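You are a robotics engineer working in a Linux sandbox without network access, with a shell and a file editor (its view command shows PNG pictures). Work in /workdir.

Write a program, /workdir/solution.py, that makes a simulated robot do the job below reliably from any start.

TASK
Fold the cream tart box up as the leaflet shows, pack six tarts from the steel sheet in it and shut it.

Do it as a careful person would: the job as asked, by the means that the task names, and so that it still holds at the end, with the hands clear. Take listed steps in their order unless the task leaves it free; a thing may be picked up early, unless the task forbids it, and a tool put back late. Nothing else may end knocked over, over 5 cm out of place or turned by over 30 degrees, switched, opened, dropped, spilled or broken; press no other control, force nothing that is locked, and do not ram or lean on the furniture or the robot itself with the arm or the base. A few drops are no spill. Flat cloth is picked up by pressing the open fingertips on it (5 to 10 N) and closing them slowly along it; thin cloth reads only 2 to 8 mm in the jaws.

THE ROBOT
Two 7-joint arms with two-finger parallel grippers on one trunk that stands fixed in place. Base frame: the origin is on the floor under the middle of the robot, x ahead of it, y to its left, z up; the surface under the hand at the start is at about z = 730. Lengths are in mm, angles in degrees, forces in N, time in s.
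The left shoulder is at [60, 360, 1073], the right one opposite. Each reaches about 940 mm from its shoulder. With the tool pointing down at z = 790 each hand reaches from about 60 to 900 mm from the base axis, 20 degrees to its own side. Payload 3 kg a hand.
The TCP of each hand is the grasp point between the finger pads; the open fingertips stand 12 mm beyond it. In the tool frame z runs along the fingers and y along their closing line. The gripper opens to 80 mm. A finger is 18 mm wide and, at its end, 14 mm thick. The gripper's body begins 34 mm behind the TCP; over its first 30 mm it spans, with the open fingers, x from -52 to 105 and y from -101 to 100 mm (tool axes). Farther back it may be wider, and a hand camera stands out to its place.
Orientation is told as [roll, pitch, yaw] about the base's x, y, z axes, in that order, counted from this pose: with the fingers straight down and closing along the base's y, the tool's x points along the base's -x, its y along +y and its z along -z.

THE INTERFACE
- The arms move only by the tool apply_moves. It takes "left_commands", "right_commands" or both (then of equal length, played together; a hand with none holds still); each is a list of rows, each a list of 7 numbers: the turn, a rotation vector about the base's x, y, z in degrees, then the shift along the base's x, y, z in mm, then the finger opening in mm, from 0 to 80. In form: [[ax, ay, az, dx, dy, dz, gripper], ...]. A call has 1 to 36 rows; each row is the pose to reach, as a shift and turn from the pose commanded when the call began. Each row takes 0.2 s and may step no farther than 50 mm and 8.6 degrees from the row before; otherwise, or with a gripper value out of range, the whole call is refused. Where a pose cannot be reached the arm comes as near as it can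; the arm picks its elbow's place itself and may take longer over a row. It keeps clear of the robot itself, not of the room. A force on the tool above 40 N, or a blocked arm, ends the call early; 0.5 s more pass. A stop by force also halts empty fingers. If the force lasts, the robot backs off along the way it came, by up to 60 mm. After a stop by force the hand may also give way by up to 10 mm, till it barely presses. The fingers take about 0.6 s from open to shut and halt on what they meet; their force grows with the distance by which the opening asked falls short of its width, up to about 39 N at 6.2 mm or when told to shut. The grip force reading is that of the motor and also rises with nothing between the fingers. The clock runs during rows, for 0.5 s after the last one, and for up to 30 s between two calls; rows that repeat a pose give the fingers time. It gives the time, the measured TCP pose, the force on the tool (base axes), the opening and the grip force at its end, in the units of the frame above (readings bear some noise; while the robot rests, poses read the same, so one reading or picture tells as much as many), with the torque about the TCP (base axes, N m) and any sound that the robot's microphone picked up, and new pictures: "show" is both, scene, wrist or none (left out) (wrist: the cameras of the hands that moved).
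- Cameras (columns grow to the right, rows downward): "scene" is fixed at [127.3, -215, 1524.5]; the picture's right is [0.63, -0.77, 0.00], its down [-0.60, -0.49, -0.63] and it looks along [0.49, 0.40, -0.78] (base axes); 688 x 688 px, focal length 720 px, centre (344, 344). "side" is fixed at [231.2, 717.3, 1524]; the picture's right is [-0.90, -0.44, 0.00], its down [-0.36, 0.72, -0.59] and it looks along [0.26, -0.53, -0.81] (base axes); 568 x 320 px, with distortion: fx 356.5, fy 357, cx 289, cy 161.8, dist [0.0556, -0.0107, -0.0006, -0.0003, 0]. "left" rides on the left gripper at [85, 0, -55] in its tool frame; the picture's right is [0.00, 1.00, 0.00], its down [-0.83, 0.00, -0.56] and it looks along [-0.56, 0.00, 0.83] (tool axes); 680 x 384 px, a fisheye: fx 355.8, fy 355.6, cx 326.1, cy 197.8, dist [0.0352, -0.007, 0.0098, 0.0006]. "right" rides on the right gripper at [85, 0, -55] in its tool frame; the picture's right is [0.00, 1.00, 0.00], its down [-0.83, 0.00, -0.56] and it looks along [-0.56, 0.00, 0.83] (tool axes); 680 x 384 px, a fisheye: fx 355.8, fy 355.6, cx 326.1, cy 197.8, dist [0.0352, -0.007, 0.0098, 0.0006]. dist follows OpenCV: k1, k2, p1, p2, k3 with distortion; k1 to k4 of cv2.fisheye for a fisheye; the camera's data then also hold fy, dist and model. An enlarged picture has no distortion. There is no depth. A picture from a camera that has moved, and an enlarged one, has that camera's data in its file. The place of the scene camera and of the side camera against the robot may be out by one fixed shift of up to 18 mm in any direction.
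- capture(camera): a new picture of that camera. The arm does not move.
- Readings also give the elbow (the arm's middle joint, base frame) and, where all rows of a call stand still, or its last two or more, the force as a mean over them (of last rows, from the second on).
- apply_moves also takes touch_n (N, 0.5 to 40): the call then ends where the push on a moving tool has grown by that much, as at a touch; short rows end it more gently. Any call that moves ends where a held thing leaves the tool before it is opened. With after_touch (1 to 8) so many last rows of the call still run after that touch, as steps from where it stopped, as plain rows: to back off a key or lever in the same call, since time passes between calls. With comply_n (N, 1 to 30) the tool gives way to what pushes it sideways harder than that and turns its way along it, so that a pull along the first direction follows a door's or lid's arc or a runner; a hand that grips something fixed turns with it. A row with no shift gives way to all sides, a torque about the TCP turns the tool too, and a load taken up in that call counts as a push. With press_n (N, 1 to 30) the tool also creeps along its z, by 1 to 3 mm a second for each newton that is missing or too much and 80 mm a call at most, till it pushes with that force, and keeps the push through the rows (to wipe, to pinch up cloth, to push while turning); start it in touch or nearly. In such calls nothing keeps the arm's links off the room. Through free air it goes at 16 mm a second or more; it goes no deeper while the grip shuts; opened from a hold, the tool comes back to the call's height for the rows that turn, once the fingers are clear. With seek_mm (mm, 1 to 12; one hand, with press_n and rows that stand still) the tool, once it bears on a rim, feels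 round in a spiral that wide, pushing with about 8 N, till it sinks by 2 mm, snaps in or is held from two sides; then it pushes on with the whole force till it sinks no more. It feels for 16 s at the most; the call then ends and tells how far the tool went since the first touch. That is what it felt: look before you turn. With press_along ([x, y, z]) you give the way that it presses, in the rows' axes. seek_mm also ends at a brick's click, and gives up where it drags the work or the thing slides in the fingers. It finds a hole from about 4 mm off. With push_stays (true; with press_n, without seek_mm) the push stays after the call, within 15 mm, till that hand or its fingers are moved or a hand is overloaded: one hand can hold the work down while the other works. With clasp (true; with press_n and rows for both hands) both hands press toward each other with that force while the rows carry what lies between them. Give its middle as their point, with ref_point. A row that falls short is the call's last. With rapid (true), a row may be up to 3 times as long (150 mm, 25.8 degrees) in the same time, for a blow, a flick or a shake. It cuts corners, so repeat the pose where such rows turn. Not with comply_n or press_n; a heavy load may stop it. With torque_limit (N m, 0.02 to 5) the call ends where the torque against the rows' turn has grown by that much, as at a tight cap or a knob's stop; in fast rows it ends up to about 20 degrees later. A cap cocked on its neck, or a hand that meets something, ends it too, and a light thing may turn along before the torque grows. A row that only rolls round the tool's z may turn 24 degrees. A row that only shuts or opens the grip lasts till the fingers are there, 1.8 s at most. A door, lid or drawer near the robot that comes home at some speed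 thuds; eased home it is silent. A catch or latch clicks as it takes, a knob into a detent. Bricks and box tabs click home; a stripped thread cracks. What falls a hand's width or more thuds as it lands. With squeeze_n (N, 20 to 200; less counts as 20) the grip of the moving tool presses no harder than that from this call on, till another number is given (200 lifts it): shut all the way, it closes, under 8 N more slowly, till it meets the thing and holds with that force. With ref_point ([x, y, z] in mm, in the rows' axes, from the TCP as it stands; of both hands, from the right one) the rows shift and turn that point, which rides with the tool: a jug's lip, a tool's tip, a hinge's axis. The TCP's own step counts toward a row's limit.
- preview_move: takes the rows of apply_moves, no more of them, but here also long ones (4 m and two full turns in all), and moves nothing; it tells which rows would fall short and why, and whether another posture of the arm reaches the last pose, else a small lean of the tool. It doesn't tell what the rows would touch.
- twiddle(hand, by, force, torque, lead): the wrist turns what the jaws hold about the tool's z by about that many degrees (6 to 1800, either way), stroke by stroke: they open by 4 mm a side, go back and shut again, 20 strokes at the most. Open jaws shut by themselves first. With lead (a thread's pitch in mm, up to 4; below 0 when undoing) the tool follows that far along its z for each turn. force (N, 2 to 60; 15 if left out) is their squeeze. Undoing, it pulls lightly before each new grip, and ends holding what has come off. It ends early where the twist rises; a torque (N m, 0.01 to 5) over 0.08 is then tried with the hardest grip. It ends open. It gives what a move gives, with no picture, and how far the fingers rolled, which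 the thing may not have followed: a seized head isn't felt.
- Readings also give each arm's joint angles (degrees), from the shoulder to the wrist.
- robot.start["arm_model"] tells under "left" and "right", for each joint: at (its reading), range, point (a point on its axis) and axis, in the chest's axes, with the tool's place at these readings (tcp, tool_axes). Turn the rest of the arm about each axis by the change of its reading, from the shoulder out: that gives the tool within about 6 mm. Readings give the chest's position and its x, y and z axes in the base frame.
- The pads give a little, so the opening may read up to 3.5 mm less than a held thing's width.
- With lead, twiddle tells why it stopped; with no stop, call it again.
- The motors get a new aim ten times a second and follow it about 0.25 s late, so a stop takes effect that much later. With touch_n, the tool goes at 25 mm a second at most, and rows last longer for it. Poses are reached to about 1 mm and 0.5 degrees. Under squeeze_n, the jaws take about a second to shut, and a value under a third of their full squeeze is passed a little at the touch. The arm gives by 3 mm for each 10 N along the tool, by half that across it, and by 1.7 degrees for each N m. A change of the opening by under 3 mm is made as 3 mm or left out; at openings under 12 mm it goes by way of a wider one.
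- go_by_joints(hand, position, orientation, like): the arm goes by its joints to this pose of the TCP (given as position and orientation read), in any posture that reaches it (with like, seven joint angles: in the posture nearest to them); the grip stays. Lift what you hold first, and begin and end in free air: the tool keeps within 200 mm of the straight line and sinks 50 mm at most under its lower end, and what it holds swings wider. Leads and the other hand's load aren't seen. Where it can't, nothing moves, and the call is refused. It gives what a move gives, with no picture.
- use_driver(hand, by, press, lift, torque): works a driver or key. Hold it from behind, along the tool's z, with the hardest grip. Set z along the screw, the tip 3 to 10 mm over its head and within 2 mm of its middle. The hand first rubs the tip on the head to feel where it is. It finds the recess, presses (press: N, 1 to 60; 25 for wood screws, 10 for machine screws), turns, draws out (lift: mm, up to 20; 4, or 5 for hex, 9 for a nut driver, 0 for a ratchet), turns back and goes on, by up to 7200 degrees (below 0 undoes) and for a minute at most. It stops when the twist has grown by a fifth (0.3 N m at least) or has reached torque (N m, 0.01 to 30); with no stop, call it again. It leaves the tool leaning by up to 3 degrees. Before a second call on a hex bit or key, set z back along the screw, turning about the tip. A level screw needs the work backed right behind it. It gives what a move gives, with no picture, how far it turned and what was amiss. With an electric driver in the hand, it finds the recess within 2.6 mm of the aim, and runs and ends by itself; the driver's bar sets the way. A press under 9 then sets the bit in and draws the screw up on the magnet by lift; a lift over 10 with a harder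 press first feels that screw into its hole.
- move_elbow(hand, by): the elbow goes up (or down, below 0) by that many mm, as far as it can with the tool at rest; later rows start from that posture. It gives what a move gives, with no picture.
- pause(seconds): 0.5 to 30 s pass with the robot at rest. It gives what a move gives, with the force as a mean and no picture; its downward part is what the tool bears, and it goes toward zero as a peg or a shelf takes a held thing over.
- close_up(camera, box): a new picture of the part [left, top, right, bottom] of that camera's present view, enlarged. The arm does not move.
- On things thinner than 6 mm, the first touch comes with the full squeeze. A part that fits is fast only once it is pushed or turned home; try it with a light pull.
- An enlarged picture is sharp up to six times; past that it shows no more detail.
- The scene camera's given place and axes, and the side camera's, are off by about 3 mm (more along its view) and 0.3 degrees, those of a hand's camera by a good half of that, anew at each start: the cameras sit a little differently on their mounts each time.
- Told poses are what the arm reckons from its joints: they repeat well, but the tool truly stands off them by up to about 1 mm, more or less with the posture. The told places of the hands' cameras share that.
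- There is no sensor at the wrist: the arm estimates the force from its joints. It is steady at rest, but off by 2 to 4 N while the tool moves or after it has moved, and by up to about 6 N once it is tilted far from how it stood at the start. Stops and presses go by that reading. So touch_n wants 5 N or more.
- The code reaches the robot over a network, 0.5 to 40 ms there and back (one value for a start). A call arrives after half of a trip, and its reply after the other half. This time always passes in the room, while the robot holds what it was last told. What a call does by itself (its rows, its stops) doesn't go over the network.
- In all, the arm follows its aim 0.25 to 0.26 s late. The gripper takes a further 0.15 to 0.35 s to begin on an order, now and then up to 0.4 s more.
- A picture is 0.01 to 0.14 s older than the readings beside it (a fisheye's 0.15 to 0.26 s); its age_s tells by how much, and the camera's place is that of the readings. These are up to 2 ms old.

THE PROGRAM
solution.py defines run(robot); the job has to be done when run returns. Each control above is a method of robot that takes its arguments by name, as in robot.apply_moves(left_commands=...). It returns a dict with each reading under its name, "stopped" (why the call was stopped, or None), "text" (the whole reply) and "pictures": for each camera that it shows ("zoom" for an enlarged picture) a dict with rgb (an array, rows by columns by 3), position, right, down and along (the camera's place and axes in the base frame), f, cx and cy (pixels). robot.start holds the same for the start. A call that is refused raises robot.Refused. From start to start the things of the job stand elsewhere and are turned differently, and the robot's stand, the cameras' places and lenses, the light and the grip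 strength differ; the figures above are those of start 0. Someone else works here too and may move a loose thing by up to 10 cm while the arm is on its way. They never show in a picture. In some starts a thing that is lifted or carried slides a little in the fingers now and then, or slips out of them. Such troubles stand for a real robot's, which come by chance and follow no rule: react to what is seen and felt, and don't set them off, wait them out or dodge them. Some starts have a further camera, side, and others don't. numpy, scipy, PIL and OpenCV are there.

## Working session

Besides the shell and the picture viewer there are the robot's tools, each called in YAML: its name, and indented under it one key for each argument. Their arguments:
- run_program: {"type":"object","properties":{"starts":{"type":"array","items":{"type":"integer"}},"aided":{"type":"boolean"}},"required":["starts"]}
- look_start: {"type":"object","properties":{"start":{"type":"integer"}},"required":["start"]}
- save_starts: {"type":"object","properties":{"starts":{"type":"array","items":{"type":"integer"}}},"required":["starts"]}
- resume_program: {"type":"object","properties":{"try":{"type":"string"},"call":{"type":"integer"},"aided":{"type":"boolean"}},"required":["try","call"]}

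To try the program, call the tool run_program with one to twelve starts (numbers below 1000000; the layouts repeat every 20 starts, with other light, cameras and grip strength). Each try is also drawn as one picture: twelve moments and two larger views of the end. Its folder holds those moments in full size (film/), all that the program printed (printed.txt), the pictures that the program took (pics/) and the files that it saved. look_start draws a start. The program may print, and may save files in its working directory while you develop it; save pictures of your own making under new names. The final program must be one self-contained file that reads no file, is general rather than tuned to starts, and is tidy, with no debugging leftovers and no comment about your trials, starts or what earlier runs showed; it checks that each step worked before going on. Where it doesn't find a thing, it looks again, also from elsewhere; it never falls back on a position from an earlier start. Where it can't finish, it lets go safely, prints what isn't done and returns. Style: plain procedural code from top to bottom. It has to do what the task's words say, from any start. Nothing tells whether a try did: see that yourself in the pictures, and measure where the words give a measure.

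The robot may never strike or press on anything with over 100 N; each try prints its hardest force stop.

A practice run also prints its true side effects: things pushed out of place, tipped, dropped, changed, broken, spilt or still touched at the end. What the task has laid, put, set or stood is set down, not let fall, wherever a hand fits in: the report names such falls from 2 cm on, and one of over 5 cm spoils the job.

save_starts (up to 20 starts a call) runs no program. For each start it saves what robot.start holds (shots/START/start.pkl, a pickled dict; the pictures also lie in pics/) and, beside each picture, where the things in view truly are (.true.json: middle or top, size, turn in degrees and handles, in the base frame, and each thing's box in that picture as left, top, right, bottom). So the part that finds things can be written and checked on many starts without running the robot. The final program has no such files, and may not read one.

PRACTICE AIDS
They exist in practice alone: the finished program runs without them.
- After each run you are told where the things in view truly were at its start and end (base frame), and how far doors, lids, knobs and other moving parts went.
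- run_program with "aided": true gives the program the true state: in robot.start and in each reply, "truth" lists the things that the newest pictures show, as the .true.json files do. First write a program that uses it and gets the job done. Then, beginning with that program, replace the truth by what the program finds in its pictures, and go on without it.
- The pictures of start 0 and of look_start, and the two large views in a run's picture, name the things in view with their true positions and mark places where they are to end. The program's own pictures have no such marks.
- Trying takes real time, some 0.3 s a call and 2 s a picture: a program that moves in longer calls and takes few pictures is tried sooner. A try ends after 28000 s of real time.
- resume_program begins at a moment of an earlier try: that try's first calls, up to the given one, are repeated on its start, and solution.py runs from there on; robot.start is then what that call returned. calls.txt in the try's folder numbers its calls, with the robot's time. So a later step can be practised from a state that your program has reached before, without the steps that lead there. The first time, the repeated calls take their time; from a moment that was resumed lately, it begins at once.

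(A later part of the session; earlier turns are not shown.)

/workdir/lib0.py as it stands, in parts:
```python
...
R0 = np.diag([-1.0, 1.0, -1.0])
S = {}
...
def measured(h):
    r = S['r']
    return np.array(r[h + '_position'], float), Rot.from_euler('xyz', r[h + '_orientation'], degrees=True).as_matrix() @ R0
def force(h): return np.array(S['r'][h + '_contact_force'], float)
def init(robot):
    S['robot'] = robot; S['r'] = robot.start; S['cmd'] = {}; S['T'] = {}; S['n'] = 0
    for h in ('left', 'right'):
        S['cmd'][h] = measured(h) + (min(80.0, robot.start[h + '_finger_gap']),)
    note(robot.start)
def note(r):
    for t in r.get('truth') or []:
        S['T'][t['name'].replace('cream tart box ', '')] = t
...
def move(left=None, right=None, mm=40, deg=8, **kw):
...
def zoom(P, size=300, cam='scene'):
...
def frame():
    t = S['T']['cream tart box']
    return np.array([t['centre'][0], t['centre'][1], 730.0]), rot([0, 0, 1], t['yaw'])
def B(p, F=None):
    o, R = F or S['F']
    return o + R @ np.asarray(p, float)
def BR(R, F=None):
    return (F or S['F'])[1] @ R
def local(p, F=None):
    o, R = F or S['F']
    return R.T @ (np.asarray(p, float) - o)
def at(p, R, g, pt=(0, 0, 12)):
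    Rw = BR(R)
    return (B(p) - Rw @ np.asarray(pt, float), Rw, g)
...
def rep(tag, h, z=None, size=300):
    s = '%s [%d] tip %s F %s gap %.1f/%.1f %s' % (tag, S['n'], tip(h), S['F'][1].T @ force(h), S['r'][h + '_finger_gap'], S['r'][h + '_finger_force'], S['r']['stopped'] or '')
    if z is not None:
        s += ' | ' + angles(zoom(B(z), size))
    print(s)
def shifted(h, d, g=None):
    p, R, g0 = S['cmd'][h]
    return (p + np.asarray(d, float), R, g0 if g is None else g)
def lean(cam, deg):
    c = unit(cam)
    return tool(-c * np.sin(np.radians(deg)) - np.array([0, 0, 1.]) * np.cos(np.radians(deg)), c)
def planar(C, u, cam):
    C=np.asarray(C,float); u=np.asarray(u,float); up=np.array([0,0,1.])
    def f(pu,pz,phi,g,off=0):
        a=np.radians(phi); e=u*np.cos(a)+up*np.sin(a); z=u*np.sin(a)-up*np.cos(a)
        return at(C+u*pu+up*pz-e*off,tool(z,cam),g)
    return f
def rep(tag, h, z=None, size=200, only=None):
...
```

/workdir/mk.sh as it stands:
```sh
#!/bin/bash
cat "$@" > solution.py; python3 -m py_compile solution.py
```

run_program:
  starts: [6]
  aided: true

```text
start 6: the program ran to its end; ended at 46 s after 42 calls; force stops 0; side effects: none; picture: runs/020_start6/film.png
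truly, at the start (base frame, mm): cream tart box middle [495.0, 252.0, 731.0], turned 2.0 degrees; tart middle [569.0, -103.0, 744.0], turned -48.0 degrees; cream tart box inside top [495.0, 253.0, 733.0], turned 2.0 degrees; tart middle [506.0, -19.0, 744.0], turned 27.0 degrees; tart middle [579.0, -29.0, 744.0], turned -23.0 degrees; tart middle [651.0, -39.0, 744.0], turned -73.0 degrees; tart middle [496.0, -93.0, 744.0], turned 2.0 degrees; tart middle [641.0, -113.0, 744.0], turned -98.0 degrees; steel sheet middle [574.0, -66.0, 734.0], turned 82.0 degrees; cream tart box right back ear middle [605.0, 354.0, 731.0], turned to 0.0 degrees (shut 90.0, open 0.0); cream tart box back wall middle [491.0, 351.0, 731.0], turned to -0.0 degrees (shut 90.0, open 0.0); cream tart box right lid wing middle [592.0, 451.0, 731.0], turned to 0.0 degrees (shut 90.0, open 0.0); basket middle [555.0, -325.0, 748.0], turned -90.0 degrees; cream tart box right side middle [609.0, 256.0, 731.0], turned to 0.0 degrees (shut 90.0, open 0.0); cream tart box lid middle [488.0, 445.0, 731.0], turned to 0.0 degrees (shut 90.0, open 0.0); leaflet middle [848.0, 227.0, 863.0], turned -92.0 degrees
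truly, at the end (base frame, mm): cream tart box middle [466.0, 250.0, 731.0], turned 2.0 degrees; tart middle [569.0, -103.0, 744.0], turned -48.0 degrees; cream tart box inside top [466.0, 251.0, 733.0], turned 2.0 degrees; tart middle [506.0, -19.0, 744.0], turned 27.0 degrees; tart middle [579.0, -29.0, 744.0], turned -23.0 degrees; tart middle [651.0, -39.0, 744.0], turned -73.0 degrees; tart middle [496.0, -93.0, 744.0], turned 2.0 degrees; tart middle [641.0, -113.0, 744.0], turned -98.0 degrees; cream tart box left side middle [352.0, 246.0, 733.0], turned to 4.5 degrees (shut 90.0, open 0.0); cream tart box left back ear middle [350.0, 345.0, 733.0], turned to 0.1 degrees (shut 90.0, open 0.0); cream tart box left front ear middle [356.0, 144.0, 733.0], turned to -0.0 degrees (shut 90.0, open 0.0); cream tart box back wall middle [463.0, 349.0, 732.0], turned to 0.0 degrees (shut 90.0, open 0.0); cream tart box front wall middle [469.0, 150.0, 732.0], turned to 0.1 degrees (shut 90.0, open 0.0); cream tart box wall top middle [470.0, 124.0, 732.0], turned to 0.0 degrees (shut 90.0, open 0.0); cream tart box inner wall middle [471.0, 99.0, 732.0], turned to 0.0 degrees (shut 90.0, open 0.0); cream tart box left lid wing middle [356.0, 442.0, 732.0], turned to 0.0 degrees (shut 90.0, open 0.0)
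truly, parts that move: cream tart box right back ear turns from 90 (shut) to 0 (open) degrees: 0 at the start, 0 to 0.1 on the way, 0.1 at the end; cream tart box back wall turns from 90 (shut) to 0 (open) degrees: -0 at the start, -0 to 0.1 on the way, 0 at the end; cream tart box right lid wing turns from 90 (shut) to 0 (open) degrees: 0 at the start, 0 to 0 on the way, 0 at the end; cream tart box right side turns from 90 (shut) to 0 (open) degrees: 0 at the start, 0 to 0.1 on the way, 0.1 at the end; cream tart box lid turns from 90 (shut) to 0 (open) degrees: 0 at the start, -0.1 to 0 on the way, 0 at the end; cream tart box lid flap turns from 90 (shut) to 0 (open) degrees: 0 at the start, 0 to 0 on the way, 0 at the end; cream tart box left side turns from 90 (shut) to 0 (open) degrees: 0 at the start, 0 to 19.9 on the way, 4.5 at the end; cream tart box left back ear turns from 90 (shut) to 0 (open) degrees: 0 at the start, 0 to 0.1 on the way, 0.1 at the end
press [11] tip [-108.5   -0.4   -6.4] F [-2.9  0.7 16.2] T [ 0.1 -3.4  1.9] gap 46.9/2.4  | box=[456, 249, 731] y2 t0 
phi-16 [13] tip [-109.4   -0.3   -4. ] F [-2.6  2.  17.2] T [ 0.2 -3.7  0.4] gap 46.5/1.4  | box=[456, 249, 731] y2 t0 
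phi-8 [15] tip [-110.    -0.4   -0.7] F [-5.   4.4 16.1] T [-0.9 -4.   0.4] gap 46.9/2.0  | box=[456, 249, 731] y2 t0 Lside=5 
phi0 [17] tip [-109.8   -0.8    2.5] F [-6.   3.8 17.6] T [-1.  -5.9  0.5] gap 46.9/1.8  | box=[457, 249, 731] y2 t0 Lside=12 
phi10 [19] tip [-108.3   -0.9    7.5] F [-2.2  0.  14.1] T [ 0.1 -6.3  0.4] gap 46.9/1.8  | box=[458, 249, 731] y1 t0 Lside=19 
phi20 [21] tip [-105.9   -0.7   13.8] F [-1.  -1.3 15. ] T [-0.2 -6.7  0.9] gap 44.8/0.1  | box=[458, 249, 731] y1 t0 Lside=4 
phi30 [23] tip [-103.2   -1.3   19.5] F [-1.4 -0.7 13.3] T [-0.1 -5.2  1.9] gap 44.4/0.0  | box=[458, 249, 731] y1 t0 Lside=4 
phi35 [25] tip [-101.4   -1.2   22.2] F [-0.5  0.1 13.9] T [ 0.8 -4.3 -0.2] gap 44.1/0.1  | box=[458, 249, 731] y1 t0 Lside=4 
dg4 [27] tip [-99.9  -0.8  21.4] F [-1.1 -0.6 12.2] T [-0.8 -3.9  0.6] gap 39.5/0.0  | box=[458, 249, 731] y1 t0 Lside=4 
dg8 [29] tip [-98.9  -0.8  20.7] F [-3.2 -0.   9.3] T [ 0.5 -4.3  0.9] gap 36.4/0.0  | box=[457, 249, 731] y1 t0 Lside=4 
dg12 [31] tip [-97.1  -0.5  19.9] F [-2.3  0.6  7.4] T [-0.1 -3.1  1.4] gap 31.8/0.0  | box=[457, 249, 731] y1 t0 Lside=4 
dg16 [33] tip [-94.9  -0.2  18.9] F [-2.4  0.   4.1] T [ 0.4 -2.3  0.5] gap 27.6/0.2  | box=[458, 249, 731] y1 t0 Lside=4 
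dg20 [35] tip [-93.3  -0.8  18.2] F [-0.8  0.1  0.3] T [ 0.8 -1.9  0.8] gap 24.5/0.0  | box=[458, 249, 731] y1 t0 Lside=4 
dg24 [37] tip [-91.   -0.4  18.5] F [-0.9  0.2 -1.1] T [-0.7 -2.1  1.1] gap 21.3/0.0  | box=[458, 249, 732] y1 t0 Lside=4 
free [41] tip [-91.4  -0.5 105.2] F [-1.   1.2 -1.8] T [ 0.1 -1.5  1.2] gap 69.6/0.0  | box=[466, 250, 731] y2 t0 Lside=4
```

```bash
cd /workdir && cat > e8.py <<'EOF'
def run(robot):
    init(robot); S['F']=frame()
    h='left'
    move(right=[(np.array([450,-350,1050.]),R0,80)])
    R=lean([0,1,0],0); z=2.9
    move(left=[at([0,40,60],R,0)]); move(left=[at([0,40,z+3],R,0)],mm=10); move(left=[at([0,40,z-4],R,0)],mm=1.5)
    x=-44
    move(left=[at([x,40,z-4],R,0)],mm=3)
    move(left=[at([x,40,80],R,0)],mm=10)
    zoom(B([0,0,0])); S['F']=frame()
    f=planar([-91.5,0,0],[-1,0,0],[0,1,0]); Z=[-110,0,0]
    d=3; L=45; b=22; t=np.radians(b); g=(L+d)*np.cos(t)+2.9*np.sin(t); press=6
    def P(du,dz,phi,gc=None):
        p=f(-d+du,2.9+dz,phi,g,-g/2)
        if phi>0: p=f(-d-14+du,2.9+dz,phi,g,-g/2-14)
        return (p[0],p[1],gc or g)
    move(left=[P(12,60,-b)])
    move(left=[P(12,1.5,-b)],mm=8)
    move(left=[P(-1.5,1.5,-b)],mm=2)
    move(left=[P(-1.5,-press,-b)],mm=1.5)
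    gc=g-3.6
    move(left=[P(-1.5,-press,-b,gc)]*3)
    rep('press',h,Z)
    for ps in ((-19,-16,-8),(-4,0),(5,10),(15,20),(25,30)):
        move(left=[P(-1.5,-press,p,gc) for p in ps],mm=5,deg=4)
        rep('phi%d'%ps[-1],h,Z)
        if S['r']['left_finger_force']<5:
            gc-=3.4
            move(left=[shifted(h,[0,0,0],gc)]*2); rep('  close',h)
    move(left=[P(-1.5,-press,p,gc) for p in (20,10,0)],mm=5,deg=4)
    rep('back',h,Z)
    move(left=[shifted(h,[0,0,12])],mm=2)
    move(left=[shifted(h,[0,0,0],70)]*3)
    move(left=[shifted(h,[0,0,80])],mm=10)
    rep('free',h,Z,200)
    S['F']=frame()
    f=planar([-91.5,0,0],[-1,0,0],[0,1,0])
    def pose(th,r,g):
        t=np.radians(th)
        return f(r*np.cos(t),1.5+r*np.sin(t),th-90,g)
    move(left=[pose(45,80,50)],mm=10)
    move(left=[pose(45,14,50)],mm=4)
    rep('in',h,Z)
    for g in (30,15,0):
        move(left=[pose(45,14,g)]*4)
        rep('g%d'%g,h,Z)
    for th in (60,75,90,105,115):
        move(left=[pose(th,14,0)],mm=3,deg=3)
        rep('th%d'%th,h,Z)
    move(left=[pose(90,14,0)],mm=3,deg=3)
    rep('th90',h,Z)
    move(left=[pose(90,14,60)]*4)
    move(left=[shifted(h,[0,0,80])],mm=10)
    rep('free',h,Z,200)
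EOF
./mk.sh lib0.py e8.py
```

```text
(no output)
```

run_program:
  starts: [6]
  aided: true

```text
start 6: the program ran to its end; ended at 81 s after 56 calls; force stops 3, the hardest at 49 N; side effects: none; picture: runs/021_start6/film.png
truly, at the start (base frame, mm): cream tart box middle [495.0, 252.0, 731.0], turned 2.0 degrees; tart middle [569.0, -103.0, 744.0], turned -48.0 degrees; cream tart box inside top [495.0, 253.0, 733.0], turned 2.0 degrees; tart middle [506.0, -19.0, 744.0], turned 27.0 degrees; tart middle [579.0, -29.0, 744.0], turned -23.0 degrees; tart middle [651.0, -39.0, 744.0], turned -73.0 degrees; tart middle [496.0, -93.0, 744.0], turned 2.0 degrees; tart middle [641.0, -113.0, 744.0], turned -98.0 degrees; steel sheet middle [574.0, -66.0, 734.0], turned 82.0 degrees; cream tart box right back ear middle [605.0, 354.0, 731.0], turned to 0.0 degrees (shut 90.0, open 0.0); cream tart box back wall middle [491.0, 351.0, 731.0], turned to -0.0 degrees (shut 90.0, open 0.0); cream tart box right lid wing middle [592.0, 451.0, 731.0], turned to 0.0 degrees (shut 90.0, open 0.0); basket middle [555.0, -325.0, 748.0], turned -90.0 degrees; cream tart box right side middle [609.0, 256.0, 731.0], turned to 0.0 degrees (shut 90.0, open 0.0); cream tart box lid middle [488.0, 445.0, 731.0], turned to 0.0 degrees (shut 90.0, open 0.0); leaflet middle [848.0, 227.0, 863.0], turned -92.0 degrees
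truly, at the end (base frame, mm): cream tart box middle [462.0, 252.0, 732.0], turned 2.0 degrees; tart middle [569.0, -103.0, 744.0], turned -48.0 degrees; cream tart box inside top [462.0, 253.0, 733.0], turned 2.0 degrees; tart middle [506.0, -19.0, 744.0], turned 27.0 degrees; tart middle [579.0, -29.0, 744.0], turned -23.0 degrees; tart middle [651.0, -39.0, 744.0], turned -73.0 degrees; tart middle [496.0, -93.0, 744.0], turned 2.0 degrees; tart middle [641.0, -113.0, 744.0], turned -98.0 degrees; cream tart box left side middle [359.0, 248.0, 751.0], turned to 59.6 degrees (shut 90.0, open 0.0); cream tart box left front ear middle [363.0, 146.0, 751.0], turned to -0.0 degrees (shut 90.0, open 0.0); cream tart box left back ear middle [356.0, 346.0, 751.0], turned to 0.1 degrees (shut 90.0, open 0.0); cream tart box front wall middle [466.0, 152.0, 732.0], turned to 0.2 degrees (shut 90.0, open 0.0); cream tart box back wall middle [458.0, 351.0, 732.0], turned to -0.0 degrees (shut 90.0, open 0.0); cream tart box wall top middle [467.0, 127.0, 732.0], turned to 0.0 degrees (shut 90.0, open 0.0); cream tart box inner wall middle [468.0, 101.0, 732.0], turned to 0.0 degrees (shut 90.0, open 0.0); cream tart box left lid wing middle [351.0, 444.0, 732.0], turned to 0.2 degrees (shut 90.0, open 0.0)
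truly, parts that move: cream tart box right back ear turns from 90 (shut) to 0 (open) degrees: 0 at the start, 0 to 0.1 on the way, 0.1 at the end; cream tart box back wall turns from 90 (shut) to 0 (open) degrees: -0 at the start, -0 to 0.2 on the way, -0 at the end; cream tart box right lid wing turns from 90 (shut) to 0 (open) degrees: 0 at the start, 0 to 0 on the way, 0 at the end; cream tart box right side turns from 90 (shut) to 0 (open) degrees: 0 at the start, 0 to 0.2 on the way, 0.2 at the end; cream tart box lid turns from 90 (shut) to 0 (open) degrees: 0 at the start, -0.1 to 0 on the way, 0 at the end; cream tart box lid flap turns from 90 (shut) to 0 (open) degrees: 0 at the start, 0 to 0 on the way, 0 at the end; cream tart box left side turns from 90 (shut) to 0 (open) degrees: 0 at the start, 0 to 117.2 on the way, 59.6 at the end; cream tart box left back ear turns from 90 (shut) to 0 (open) degrees: 0 at the start, 0 to 0.1 on the way, 0.1 at the end
ose [26] tip [-104.2   -0.6   18.2] F [-2.   1.  10.7] T [-0.2 -2.2  1.1] gap 32.9/3.2 
back [27] tip [-108.5   -1.     5.7] F [-1.6  1.8 24.6] T [ 1.1 -5.4  3.7] gap 33.9/5.7  | box=[462, 250, 732] y2 t0 Lside=22 
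free [31] tip [-110.1   -0.1   88.4] F [ 0.5  0.1 -0.9] T [0.4 0.6 1.3] gap 70.3/0.1  | box=[462, 250, 732] y2 t0 Lside=26 
in [34] tip [-106.5   -0.2   15.6] F [-15.3  -0.7  12.3] T [-1.3  6.3 -0.4] gap 50.8/1.2  | box=[462, 250, 732] y2 t0 Lside=26 
g30 [36] tip [-111.1   -0.6   10.2] F [-30.8   5.9  -3.3] T [ 1.1  7.8 -0.7] gap 36.0/12.5  | box=[462, 250, 732] y2 t0 Lside=26 
RESYNC left [-11.   -1.2  -3.9] stopped in row 1 (left hand): the force on the tool passed its limit at 49 N (the readings are from after the stop); the commanded pose is now the measured one
g15 [38] tip [-112.8   -0.9    7.1] F [-0.2 -0.7 -0.1] T [0.6 1.7 1.4] gap 31.1/0.6 stopped in row 1 (left hand): the force on the tool passed its limit a | box=[461, 248, 732] y1 t0 Lside=20 
RESYNC left [-16.9  -1.4  -6.6] stopped in row 3 (left hand): the force on the tool passed its limit at 49 N (the readings are from after the stop); the commanded pose is now the measured one
g0 [40] tip [-118.6   -0.9    4.5] F [-1.5 -0.3  0.6] T [-0.7  0.   1.4] gap 18.5/1.7 stopped in row 3 (left hand): the force on the tool passed its limit a | box=[457, 247, 731] y1 t0 Lside=19 
RESYNC left [-18.3  -1.2  -6.2] stopped in row 5 (left hand): the force on the tool passed its limit at 44 N (the readings are from after the stop); the commanded pose is now the measured one
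th60 [42] tip [-115.5   -0.6    8.3] F [ 3.2 -2.4 15.9] T [-0.4 -3.1  0.9] gap 7.7/22.0 stopped in row 5 (left hand): the force on the tool passed its limit a | box=[452, 247, 731] y0 t0 Lside=35 
th75 [44] tip [-97.1  -0.3  15.5] F [-6.4 -2.2 17.9] T [ 1.8 -1.5  0.4] gap 2.8/21.9  | box=[460, 251, 731] y2 t0 Lside=75 
th90 [46] tip [-92.8  -0.2  15.8] F [-3.3  1.3 17.7] T [ 0.9 -1.1 -0.2] gap 2.8/21.4  | box=[460, 251, 731] y2 t0 Lside=90 
th105 [48] tip [-88.5   0.1  15.3] F [-3.6  0.8 17.3] T [2.3 0.4 1. ] gap 2.8/22.0  | box=[460, 251, 731] y2 t0 Lside=106 
th115 [50] tip [-86.1  -0.1  14.2] F [-3.5  0.1 17.8] T [1.6 1.3 0.7] gap 2.8/21.9  | box=[460, 251, 731] y2 t0 Lside=117 
th90 [52] tip [-92.6  -0.4  15.6] F [-1.9  1.1 18.4] T [-1.2  1.6 -0.7] gap 2.8/21.8  | box=[461, 251, 731] y2 t0 Lside=91 
free [55] tip [-93.6  -1.2  89.4] F [-1.1  0.2  0.2] T [-0.5 -0.7  0.5] gap 59.8/0.0  | box=[462, 252, 732] y2 t0 Lside=59
```

```bash
cd /workdir && head -14 runs/021*/printed.txt
```

```text
press [12] tip [-107.6   -0.6   -6.1] F [ 0.1 -1.3 20.1] T [ 0.8 -3.8  1. ] gap 44.8/6.3  | box=[456, 249, 731] y2 t0 
phi-8 [14] tip [-109.1   -0.4   -0.8] F [-1.2 -0.3 16.9] T [-0.5 -4.4 -1.7] gap 44.8/5.6  | box=[456, 249, 731] y2 t0 Lside=13 
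phi0 [16] tip [-109.4   -0.4    2.6] F [-2.   2.7 14.6] T [-0.8 -5.2 -1.9] gap 44.4/5.3  | box=[456, 249, 731] y2 t0 Lside=21 
phi10 [18] tip [-108.1   -0.8    7.1] F [-1.6  1.  11.7] T [-1.7 -4.4 -0.6] gap 43.8/3.8  | box=[457, 249, 731] y2 t0 Lside=32 
  close [20] tip [-108.    -0.8    7.4] F [-1.8  0.4 12.6] T [-1.  -4.1  1.9] gap 43.0/9.6 
phi20 [21] tip [-105.8   -0.7   13.1] F [-1.3 -2.3 13.9] T [ 0.4 -5.8 -0.9] gap 40.9/4.7  | box=[457, 249, 731] y2 t0 Lside=46 
  close [23] tip [-106.8   -0.7   13.6] F [-2.9 -0.2 14.1] T [ 1.2 -3.7  0.7] gap 38.8/8.8 
phi30 [24] tip [-103.6   -0.7   18.4] F [-1.   0.9  8.5] T [-0.4 -3.2  0.1] gap 36.4/3.0  | box=[457, 249, 731] y2 t0 Lside=60 
  close [26] tip [-104.2   -0.6   18.2] F [-2.   1.  10.7] T [-0.2 -2.2  1.1] gap 32.9/3.2 
back [27] tip [-108.5   -1.     5.7] F [-1.6  1.8 24.6] T [ 1.1 -5.4  3.7] gap 33.9/5.7  | box=[462, 250, 732] y2 t0 Lside=22 
free [31] tip [-110.1   -0.1   88.4] F [ 0.5  0.1 -0.9] T [0.4 0.6 1.3] gap 70.3/0.1  | box=[462, 250, 732] y2 t0 Lside=26 
in [34] tip [-106.5   -0.2   15.6] F [-15.3  -0.7  12.3] T [-1.3  6.3 -0.4] gap 50.8/1.2  | box=[462, 250, 732] y2 t0 Lside=26 
g30 [36] tip [-111.1   -0.6   10.2] F [-30.8   5.9  -3.3] T [ 1.1  7.8 -0.7] gap 36.0/12.5  | box=[462, 250, 732] y2 t0 Lside=26 
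RESYNC left [-11.   -1.2  -3.9] stopped in row 1 (left hand): the force on the tool passed its limit at 49 N (the readings are from after the stop); the commanded pose is now the measured one
```

View /workdir/runs/021_start6/film.png

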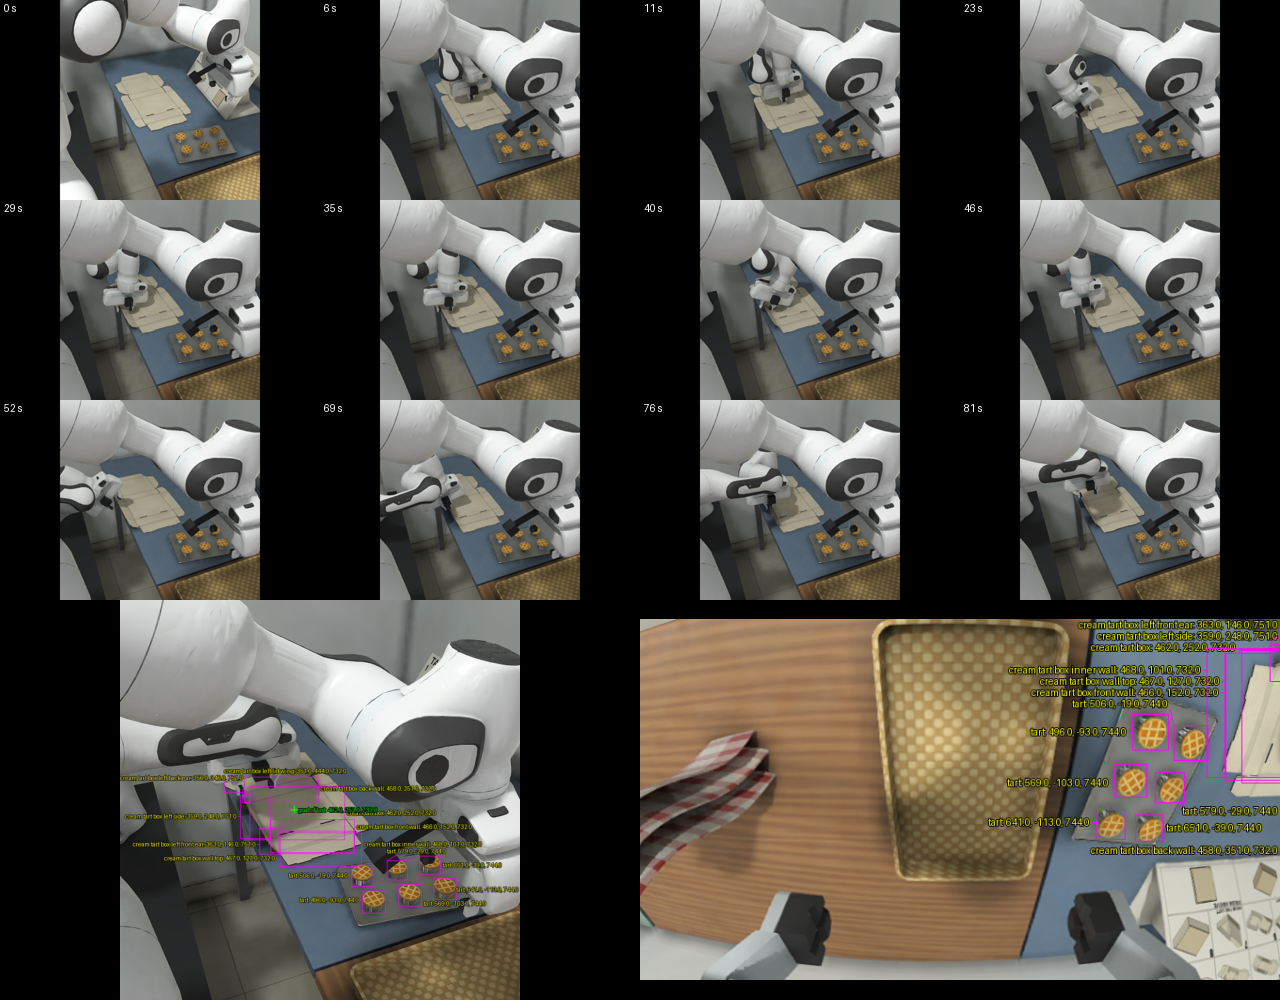

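```bash
cd /workdir && tail -5 runs/021*/calls.txt && cat > e9.py <<'EOF'
def run(robot):
    init(robot)
    h='left'
    zoom([460,250,730]); S['F']=frame(); Z=[-100,0,0]
    f=planar([-91.5,0,0],[-1,0,0],[0,1,0])
    def pose(th,r,g):
        t=np.radians(th)
        return f(r*np.cos(t),1.5+r*np.sin(t),th-90,g)
    move(left=[pose(75,80,50)],mm=10)
    move(left=[pose(75,20,50)],mm=4)
    rep('in',h,Z)
    move(left=[pose(75,20,20)]*3)
    move(left=[pose(115,20,20)],mm=3,deg=3)
    rep('115',h,Z)
    for g in (16.5,13,9.5,6,0):
        move(left=[pose(115,20,g)]*4)
        rep('g%d'%g,h,Z)
    S['r']=robot.pause(seconds=30); S['r']=robot.pause(seconds=30)
    rep('held',h,Z)
    move(left=[pose(75,20,0)],mm=3,deg=3)
    move(left=[pose(75,20,40)]*4)
    rep('rel',h,Z)
    zoom(B([0,0,0])); S['F']=frame()
    f=planar([-91.5,0,0],[-1,0,0],[0,1,0])
    move(left=[pose(90,30,40)],mm=3,deg=3)
    move(left=[pose(90,30,0)]*4)
    for r in (30,27,24,21,18,15):
        move(left=[pose(90,r,0)],mm=1)
        rep('r%d'%r,h)
    move(left=[pose(90,60,0)],mm=3)
    rep('lift',h,Z,400)
EOF
./mk.sh lib0.py e9.py
```

```text
52 75.9 s apply_moves
53 76.0 s close_up
54 78.5 s apply_moves
55 80.6 s apply_moves
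56 80.6 s close_up
```

resume_program:
  try: "021_start6"
  call: 56
  aided: true

```text
start 6: the program ran to its end; ended at 182 s after 35 calls; force stops 3, the hardest at 49 N; side effects: tart box left side is still touched; picture: runs/022_start6/film.png
truly, at the start (base frame, mm): cream tart box middle [495.0, 252.0, 731.0], turned 2.0 degrees; tart middle [569.0, -103.0, 744.0], turned -48.0 degrees; cream tart box inside top [495.0, 253.0, 733.0], turned 2.0 degrees; tart middle [506.0, -19.0, 744.0], turned 27.0 degrees; tart middle [579.0, -29.0, 744.0], turned -23.0 degrees; tart middle [651.0, -39.0, 744.0], turned -73.0 degrees; tart middle [496.0, -93.0, 744.0], turned 2.0 degrees; tart middle [641.0, -113.0, 744.0], turned -98.0 degrees; steel sheet middle [574.0, -66.0, 734.0], turned 82.0 degrees; cream tart box right back ear middle [605.0, 354.0, 731.0], turned to 0.0 degrees (shut 90.0, open 0.0); cream tart box back wall middle [491.0, 351.0, 731.0], turned to -0.0 degrees (shut 90.0, open 0.0); cream tart box right lid wing middle [592.0, 451.0, 731.0], turned to 0.0 degrees (shut 90.0, open 0.0); basket middle [555.0, -325.0, 748.0], turned -90.0 degrees; cream tart box right side middle [609.0, 256.0, 731.0], turned to 0.0 degrees (shut 90.0, open 0.0); cream tart box lid middle [488.0, 445.0, 731.0], turned to 0.0 degrees (shut 90.0, open 0.0); leaflet middle [848.0, 227.0, 863.0], turned -92.0 degrees
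truly, at the end (base frame, mm): cream tart box middle [462.0, 250.0, 746.0], turned 2.0 degrees; tart middle [569.0, -103.0, 744.0], turned -48.0 degrees; cream tart box inside top [462.0, 252.0, 747.0], turned 2.0 degrees; tart middle [506.0, -19.0, 744.0], turned 27.0 degrees; tart middle [579.0, -29.0, 744.0], turned -23.0 degrees; tart middle [651.0, -39.0, 744.0], turned -73.0 degrees; tart middle [496.0, -93.0, 744.0], turned 2.0 degrees; tart middle [641.0, -113.0, 744.0], turned -98.0 degrees; cream tart box left side middle [370.0, 247.0, 778.0], turned to 81.8 degrees (shut 90.0, open 0.0); cream tart box left back ear middle [367.0, 346.0, 778.0], turned to 0.1 degrees (shut 90.0, open 0.0); cream tart box left front ear middle [373.0, 146.0, 778.0], turned to -0.0 degrees (shut 90.0, open 0.0); cream tart box back wall middle [458.0, 350.0, 746.0], turned to -0.4 degrees (shut 90.0, open 0.0); cream tart box front wall middle [465.0, 151.0, 746.0], turned to 0.1 degrees (shut 90.0, open 0.0); cream tart box wall top middle [466.0, 125.0, 746.0], turned to -0.0 degrees (shut 90.0, open 0.0); cream tart box inner wall middle [467.0, 100.0, 746.0], turned to -0.0 degrees (shut 90.0, open 0.0); cream tart box left lid wing middle [352.0, 443.0, 756.0], turned to 0.2 degrees (shut 90.0, open 0.0)
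truly, parts that move: cream tart box right back ear turns from 90 (shut) to 0 (open) degrees: 0 at the start, 0 to 0.1 on the way, 0.1 at the end; cream tart box back wall turns from 90 (shut) to 0 (open) degrees: -0 at the start, -0.4 to 0.2 on the way, -0.4 at the end; cream tart box right lid wing turns from 90 (shut) to 0 (open) degrees: 0 at the start, 0 to 0 on the way, 0 at the end; cream tart box right side turns from 90 (shut) to 0 (open) degrees: 0 at the start, 0 to 0.2 on the way, 0.2 at the end; cream tart box lid turns from 90 (shut) to 0 (open) degrees: 0 at the start, -0.1 to 0 on the way, 0 at the end; cream tart box lid flap turns from 90 (shut) to 0 (open) degrees: 0 at the start, 0 to 0 on the way, 0 at the end; cream tart box left side turns from 90 (shut) to 0 (open) degrees: 0 at the start, 0 to 117.2 on the way, 81.8 at the end; cream tart box left back ear turns from 90 (shut) to 0 (open) degrees: 0 at the start, 0 to 0.1 on the way, 0.1 at the end
in [3] tip [-97.1   0.1  20.3] F [-0.7 -0.9  0.1] T [1.5 1.  1.7] gap 49.7/0.0  | box=[462, 252, 732] y2 t0 Lside=59 
115 [6] tip [-83.1  -0.6  19.5] F [-0.3 -0.1 -0.4] T [ 0.9 -0.5  1.1] gap 20.3/1.7  | box=[482, 254, 732] y3 t0 Lside=72 
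g16 [8] tip [-82.8  -0.   20.2] F [0.7 1.  1.1] T [-0.1 -1.3  1.6] gap 15.7/3.2  | box=[479, 253, 731] y2 t0 Lside=80 
g13 [10] tip [-82.5  -0.   19.8] F [1.  0.6 1.4] T [ 1.  -1.   1.1] gap 13.3/3.9  | box=[477, 253, 731] y2 t0 Lside=84 
RESYNC left [-0.2  0.3  0.3] stopped in row 3 (left hand): the held thing left the tool; the commanded pose is now the measured one
g9 [12] tip [-83.1   0.3  19.9] F [-0.1  0.2  0. ] T [ 1.4 -3.1  2.4] gap 9.8/0.7 stopped in row 3 (left hand): the held thing left the tool; the comman | box=[472, 253, 732] y3 t0 Lside=93 
g6 [14] tip [-83.    0.3  19.9] F [-0.1  0.5 -0.7] T [ 1.1 -1.6  1.5] gap 7.3/6.1  | box=[470, 253, 732] y2 t0 Lside=99 
g0 [16] tip [-83.    0.3  19.9] F [-0.2  0.5 -0.7] T [ 1.  -1.8  1.6] gap 7.3/6.1  | box=[470, 253, 732] y2 t0 Lside=99 
held [17] tip [-83.    0.3  19.9] F [-0.4  0.6 -0.6] T [ 1.3 -2.   1.5] gap 7.3/5.6  | box=[470, 253, 732] y2 t0 Lside=100 
rel [20] tip [-96.8  -0.2  21.2] F [-1.2  0.8  0.1] T [-0.1 -0.4  1. ] gap 39.9/0.1  | box=[461, 252, 732] y2 t0 Lside=60 
r30 [25] tip [-90.6  -0.   33.4] F [1.1 2.  4.7] T [-0.3 -1.1  0.9] gap 5.9/21.7 
r27 [26] tip [-90.8  -0.   33.3] F [-1.2 -1.2 13.3] T [ 0.  -1.6  1.2] gap 5.9/22.0 
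r24 [27] tip [-91.   -0.   33.1] F [-2.4 -1.1 22. ] T [ 0.  -2.3  1.1] gap 5.6/22.5 
r21 [28] tip [-91.4   0.2  32.9] F [-7.2 -1.1 30.5] T [ 0.  -1.6  1. ] gap 5.9/22.0 
r18 [29] tip [-93.5   0.4  31.3] F [-13.7  -0.6  33.3] T [ 0.3 -2.3  1.4] gap 6.6/22.4 
r15 [30] tip [-92.6   1.   26.2] F [-11.5  -1.1  27.9] T [ 0.8 -4.1  1.5] gap 9.4/22.4 
lift [31] tip [-91.5   0.3  61.4] F [-1.   0.1  0. ] T [ 0.4 -1.3 -0.5] gap 2.4/22.1  | box=[462, 250, 746] y2 t6 Lside=81
```

```bash
cd /workdir && cat > e7.py <<'EOF'
def lift(h,name,C,u,cam,L,a,press,dg,ths,deg=6):
    f=planar(C,u,cam); Z=np.array(C)+np.array(u)*20
    g=L+a-14; c=L-g/2-1; t0=-np.degrees(2.9/(g+14)); z0=2.9-g/2*np.radians(-t0)
    move(left=[f(c+6,60,t0,g)])
    move(left=[f(c+6,6,t0,g)],mm=10)
    move(left=[f(c+6,z0+.7,t0,g),f(c,z0+.7,t0,g),f(c,z0-press,t0,g)],mm=1.5)
    s='%s a%d p%d dg%.1f | g %.1f/%.1f Fz %.0f'%(name,a,press,dg,S['r']['left_finger_gap'],S['r']['left_finger_force'],force(h)[2])
    gc=g-dg
    if dg: move(left=[shifted(h,[0,0,0],gc)]*2)
    s+=' -> %.1f/%.1f'%(S['r']['left_finger_gap'],S['r']['left_finger_force'])
    ua=c-g/2-14
    def st(th):
        t=np.radians(th); bu,bz=a+L*np.cos(t),L*np.sin(t)
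        phi=np.degrees(np.arctan2(bz,bu))+t0
        p=f(ua,2.9-press,phi,g,-g/2-14) if phi>0 else f(ua+14,2.9-press,phi,g,-g/2)
        return (p[0],p[1],gc)
    for t in ths:
        move(left=[st(th) for th in t],mm=10,deg=deg)
        zoom(B(Z),200)
        s+=' th%d:%d (%.1f/%.1f)'%(t[-1],S['T'][name]['now'],S['r']['left_finger_gap'],S['r']['left_finger_force'])
    move(left=[shifted(h,[0,0,10])],mm=3)
    move(left=[shifted(h,[0,0,0],gc+10),shifted(h,[0,0,80],gc+10)],mm=20)
    zoom(B(Z),200)
    print(s,'end',S['T'][name]['now'])
    zoom(B([0,0,0]),300); S['F']=frame()
    return S['T'][name]['now']>4
def run(robot):
    init(robot); S['F']=frame()
    h='left'
    move(right=[(np.array([450,-350,1050.]),R0,80)])
    todo=[('left side',[-91.5,0,0],[-1,0,0],[0,1,0],45),('right side',[91.5,0,0],[1,0,0],[0,1,0],45),('left lid wing',[-86.6,205,0],[-1,0,0],[0,1,0],37),('right lid wing',[86.6,205,0],[1,0,0],[0,1,0],37)]
    for a,press,dg,ths in [(22,3,3.2,[(4,10,18,26,34)]),(22,4,3.2,[(4,8),(16,),(26,34)]),(22,2,4.5,[(4,10,18,26,34)]),(22,5,3.2,[(4,10,18,26,34)]),(30,3,3.2,[(4,10,18,26,34)])]:
        if lift(h,*todo[0],a,press,dg,ths): todo.pop(0)
        if not todo: break
EOF
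./mk.sh lib0.py e7.py
```

```text
(no output)
```

run_program:
  starts: [8]
  aided: true

```text
start 8: the program ran to its end; ended at 64 s after 55 calls; force stops 0; side effects: none; picture: runs/023_start8/film.png
truly, at the start (base frame, mm): cream tart box middle [452.0, 268.0, 731.0], turned 6.0 degrees; tart middle [439.0, -108.0, 744.0], turned 159.0 degrees; cream tart box inside top [452.0, 270.0, 733.0], turned 6.0 degrees; tart middle [374.0, -27.0, 744.0], turned 84.0 degrees; tart middle [447.0, -34.0, 744.0], turned 134.0 degrees; tart middle [367.0, -101.0, 744.0], turned 109.0 degrees; tart middle [512.0, -115.0, 744.0], turned -151.0 degrees; tart middle [520.0, -42.0, 744.0], turned -176.0 degrees; steel sheet middle [443.0, -71.0, 734.0], turned -96.0 degrees; cream tart box back wall middle [441.0, 367.0, 731.0], turned to -0.0 degrees (shut 90.0, open 0.0); cream tart box right side middle [565.0, 281.0, 731.0], turned to 0.0 degrees (shut 90.0, open 0.0); cream tart box right back ear middle [554.0, 379.0, 731.0], turned to 0.0 degrees (shut 90.0, open 0.0); basket middle [505.0, -325.0, 748.0], turned -90.0 degrees; cream tart box front wall middle [463.0, 170.0, 731.0], turned to -0.0 degrees (shut 90.0, open 0.0); cream tart box lid middle [431.0, 460.0, 731.0], turned to 0.0 degrees (shut 90.0, open 0.0); cream tart box left side middle [338.0, 256.0, 731.0], turned to 0.0 degrees (shut 90.0, open 0.0)
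truly, at the end (base frame, mm): cream tart box middle [465.0, 271.0, 731.0], turned 8.0 degrees; tart middle [439.0, -108.0, 744.0], turned 159.0 degrees; cream tart box inside top [464.0, 273.0, 733.0], turned 8.0 degrees; tart middle [374.0, -27.0, 744.0], turned 84.0 degrees; tart middle [447.0, -34.0, 744.0], turned 134.0 degrees; tart middle [367.0, -101.0, 744.0], turned 109.0 degrees; tart middle [512.0, -115.0, 744.0], turned -151.0 degrees; tart middle [520.0, -42.0, 744.0], turned -176.0 degrees; cream tart box left side middle [352.0, 256.0, 732.0], turned to 0.6 degrees (shut 90.0, open 0.0); cream tart box left back ear middle [339.0, 354.0, 732.0], turned to 0.0 degrees (shut 90.0, open 0.0); cream tart box left front ear middle [365.0, 155.0, 732.0], turned to 0.0 degrees (shut 90.0, open 0.0); cream tart box back wall middle [451.0, 370.0, 731.0], turned to 0.0 degrees (shut 90.0, open 0.0); cream tart box front wall middle [478.0, 173.0, 732.0], turned to 0.0 degrees (shut 90.0, open 0.0); cream tart box wall top middle [482.0, 147.0, 732.0], turned to -0.0 degrees (shut 90.0, open 0.0); cream tart box inner wall middle [485.0, 122.0, 732.0], turned to -0.0 degrees (shut 90.0, open 0.0); cream tart box left lid wing middle [335.0, 452.0, 732.0], turned to 0.0 degrees (shut 90.0, open 0.0)
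truly, parts that move: cream tart box back wall turns from 90 (shut) to 0 (open) degrees: -0 at the start, -0 to 0.1 on the way, 0 at the end; cream tart box right side turns from 90 (shut) to 0 (open) degrees: 0 at the start, 0 to 0 on the way, 0 at the end; cream tart box right back ear turns from 90 (shut) to 0 (open) degrees: 0 at the start, 0 to 0 on the way, 0 at the end; cream tart box front wall turns from 90 (shut) to 0 (open) degrees: -0 at the start, -0 to -0 on the way, 0 at the end; cream tart box lid turns from 90 (shut) to 0 (open) degrees: 0 at the start, 0 to 0 on the way, 0 at the end; cream tart box left side turns from 90 (shut) to 0 (open) degrees: 0 at the start, 0 to 6.3 on the way, 0.6 at the end; cream tart box right front ear turns from 90 (shut) to 0 (open) degrees: -0 at the start, -0 to -0 on the way, -0 at the end; cream tart box left back ear turns from 90 (shut) to 0 (open) degrees: 0 at the start, 0 to 0 on the way, 0 at the end
left side a22 p3 dg3.2 | g 51.8/0.1 Fz 11 -> 49.6/2.8 th34:1 (48.3/0.0) end 1.4
left side a22 p4 dg3.2 | g 52.8/0.0 Fz 14 -> 52.0/6.1 th8:6 (51.6/4.4) th16:0 (49.6/0.0) th34:0 (49.0/0.0) end 0.0
left side a22 p2 dg4.5 | g 52.6/0.0 Fz 6 -> 48.6/0.1 th34:0 (48.3/0.1) end 0.5
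left side a22 p5 dg3.2 | g 52.6/0.1 Fz 17 -> 52.4/7.0 th34:0 (48.4/0.1) end 0.0
left side a30 p3 dg3.2 | g 59.5/0.0 Fz 10 -> 58.3/4.1 th34:0 (56.1/0.0) end 0.6
```

```bash
cd /workdir && cat > e10.py <<'EOF'
def fingerzoom(h,side,half=45):
    c=S['robot'].start['pictures'][h]
    g=S['r'][h+'_finger_gap']
    d=np.array([9-85,side*g/2,12+55.]); x=d@[0,1,0]; y=d@[-0.83,0,-0.56]; z=d@[-0.56,0,0.83]
    r=np.hypot(x,y); t=np.arctan2(r,z); u=c['cx']+c['f']*t*x/r; v=c['cy']+c['f']*t*y/r
    v=min(v,384-half)
    r=S['robot'].close_up(camera=h,box=[int(u-half),int(v-half),int(u+half),int(v+half)]); note(r); S['n']+=1
    return r['pictures']['zoom']['rgb']
def run(robot):
    init(robot); S['F']=frame()
    h='left'
    move(right=[(np.array([450,-350,1050.]),R0,80)])
    name,C,u,cam,L=('left side',[-91.5,0,0],[-1,0,0],[0,1,0],45)
    a,press,dg=22,5,3.6
    f=planar(C,u,cam); Z=np.array(C)+np.array(u)*20
    g=L+a-14; c=L-g/2-1; t0=-np.degrees(2.9/(g+14)); z0=2.9-g/2*np.radians(-t0)
    side=np.sign(f(0,0,0,0)[1][:,1]@BR(np.eye(3))@np.array(u))
    move(left=[f(c+6,60,t0,g)])
    move(left=[f(c+6,6,t0,g)],mm=10)
    move(left=[f(c+6,z0+.7,t0,g),f(c,z0+.7,t0,g),f(c,z0-press,t0,g)],mm=1.5)
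    gc=g-dg
    move(left=[shifted(h,[0,0,0],gc)]*2)
    ua=c-g/2-14
    def st(th):
        t=np.radians(th); bu,bz=a+L*np.cos(t),L*np.sin(t)
        phi=np.degrees(np.arctan2(bz,bu))+t0
        p=f(ua,2.9-press,phi,g,-g/2-14) if phi>0 else f(ua+14,2.9-press,phi,g,-g/2)
        return (p[0],p[1],gc)
    ims=[fingerzoom(h,side)]; t1=0
    for t in (3,6,9,12,15,20,26):
        move(left=[st(th) for th in np.arange(t1+.6,t+.01,.6)],mm=10); t1=t
        ims.append(fingerzoom(h,side))
        p,R=measured(h); g1=S['r']['left_finger_gap']
        print('th%d:%.1f (%.1f/%.1f)'%(t,S['T'][name]['now'],g1,S['r']['left_finger_force']),'B',local(p+R@[0,side*g1/2,12]),'A',local(p+R@[0,-side*(g1/2+14),12]),force(h))
    ims=[cv2.resize(i,(400,400)) for i in ims]
    cv2.imwrite('strip.png',np.vstack([np.hstack(ims[:4]),np.hstack(ims[4:8])])[...,::-1])
EOF
./mk.sh lib0.py e10.py
```

```text
(no output)
```

run_program:
  starts: [8]
  aided: true

```text
start 8: the program ran to its end; ended at 23 s after 20 calls; force stops 0; side effects: tart box is still touched; picture: runs/024_start8/film.png
truly, at the start (base frame, mm): cream tart box middle [452.0, 268.0, 731.0], turned 6.0 degrees; tart middle [439.0, -108.0, 744.0], turned 159.0 degrees; cream tart box inside top [452.0, 270.0, 733.0], turned 6.0 degrees; tart middle [374.0, -27.0, 744.0], turned 84.0 degrees; tart middle [447.0, -34.0, 744.0], turned 134.0 degrees; tart middle [367.0, -101.0, 744.0], turned 109.0 degrees; tart middle [512.0, -115.0, 744.0], turned -151.0 degrees; tart middle [520.0, -42.0, 744.0], turned -176.0 degrees; steel sheet middle [443.0, -71.0, 734.0], turned -96.0 degrees; cream tart box back wall middle [441.0, 367.0, 731.0], turned to -0.0 degrees (shut 90.0, open 0.0); cream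 tart box right side middle [565.0, 281.0, 731.0], turned to 0.0 degrees (shut 90.0, open 0.0); cream tart box right back ear middle [554.0, 379.0, 731.0], turned to 0.0 degrees (shut 90.0, open 0.0); basket middle [505.0, -325.0, 748.0], turned -90.0 degrees; cream tart box front wall middle [463.0, 170.0, 731.0], turned to -0.0 degrees (shut 90.0, open 0.0); cream tart box lid middle [431.0, 460.0, 731.0], turned to 0.0 degrees (shut 90.0, open 0.0); cream tart box left side middle [338.0, 256.0, 731.0], turned to 0.0 degrees (shut 90.0, open 0.0)
truly, at the end (base frame, mm): cream tart box middle [455.0, 269.0, 731.0], turned 7.0 degrees; tart middle [439.0, -108.0, 744.0], turned 159.0 degrees; cream tart box inside top [455.0, 270.0, 733.0], turned 7.0 degrees; tart middle [374.0, -27.0, 744.0], turned 84.0 degrees; tart middle [447.0, -34.0, 744.0], turned 134.0 degrees; tart middle [367.0, -101.0, 744.0], turned 109.0 degrees; tart middle [512.0, -115.0, 744.0], turned -151.0 degrees; tart middle [520.0, -42.0, 744.0], turned -176.0 degrees; cream tart box left side middle [341.0, 256.0, 732.0], turned to 0.7 degrees (shut 90.0, open 0.0); cream tart box left back ear middle [330.0, 354.0, 732.0], turned to 0.0 degrees (shut 90.0, open 0.0); cream tart box left front ear middle [353.0, 155.0, 732.0], turned to 0.0 degrees (shut 90.0, open 0.0); cream tart box front wall middle [466.0, 170.0, 732.0], turned to 0.0 degrees (shut 90.0, open 0.0); cream tart box back wall middle [443.0, 367.0, 731.0], turned to 0.0 degrees (shut 90.0, open 0.0); cream tart box wall top middle [469.0, 144.0, 732.0], turned to -0.0 degrees (shut 90.0, open 0.0); cream tart box inner wall middle [472.0, 119.0, 732.0], turned to -0.0 degrees (shut 90.0, open 0.0); cream tart box left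 lid wing middle [329.0, 452.0, 731.0], turned to 0.0 degrees (shut 90.0, open 0.0)
truly, parts that move: cream tart box back wall turns from 90 (shut) to 0 (open) degrees: -0 at the start, -0 to 0.1 on the way, 0 at the end; cream tart box right side turns from 90 (shut) to 0 (open) degrees: 0 at the start, 0 to 0 on the way, 0 at the end; cream tart box right back ear turns from 90 (shut) to 0 (open) degrees: 0 at the start, 0 to 0 on the way, 0 at the end; cream tart box front wall turns from 90 (shut) to 0 (open) degrees: -0 at the start, -0 to -0 on the way, 0 at the end; cream tart box lid turns from 90 (shut) to 0 (open) degrees: 0 at the start, 0 to 0 on the way, 0 at the end; cream tart box left side turns from 90 (shut) to 0 (open) degrees: 0 at the start, 0 to 5.8 on the way, 0.7 at the end; cream tart box right front ear turns from 90 (shut) to 0 (open) degrees: -0 at the start, -0 to -0 on the way, -0 at the end; cream tart box left back ear turns from 90 (shut) to 0 (open) degrees: 0 at the start, 0 to 0 on the way, 0 at the end
th3:1.3 (51.0/5.9) B [-134.    -0.6    1.6] A [-69.   -0.7   2.9] [-3.8 -2.4 11.7]
th6:3.9 (50.9/5.4) B [-133.7   -0.6    3.6] A [-68.8  -0.8   2.5] [-1.2 -1.2 10.1]
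th9:5.8 (50.7/4.9) B [-133.5   -0.8    5.1] A [-68.8  -1.    2.1] [-2.   1.5  8.5]
th12:0.7 (48.8/0.1) B [-131.9   -0.4    7.6] A [-69.3  -0.8   2.1] [-0.3  0.7  7.4]
th15:0.7 (48.8/0.0) B [-131.7   -1.     9.7] A [-69.3  -1.1   2.2] [ 0.8 -1.9  7.3]
th20:0.7 (48.4/0.1) B [-130.6   -0.9   12.7] A [-69.1  -1.1   2. ] [-0.7  0.  11.1]
th26:0.7 (48.3/0.0) B [-129.6   -0.9   17.3] A [-69.3  -1.    1.8] [ 1.8  0.9 11.1]
```

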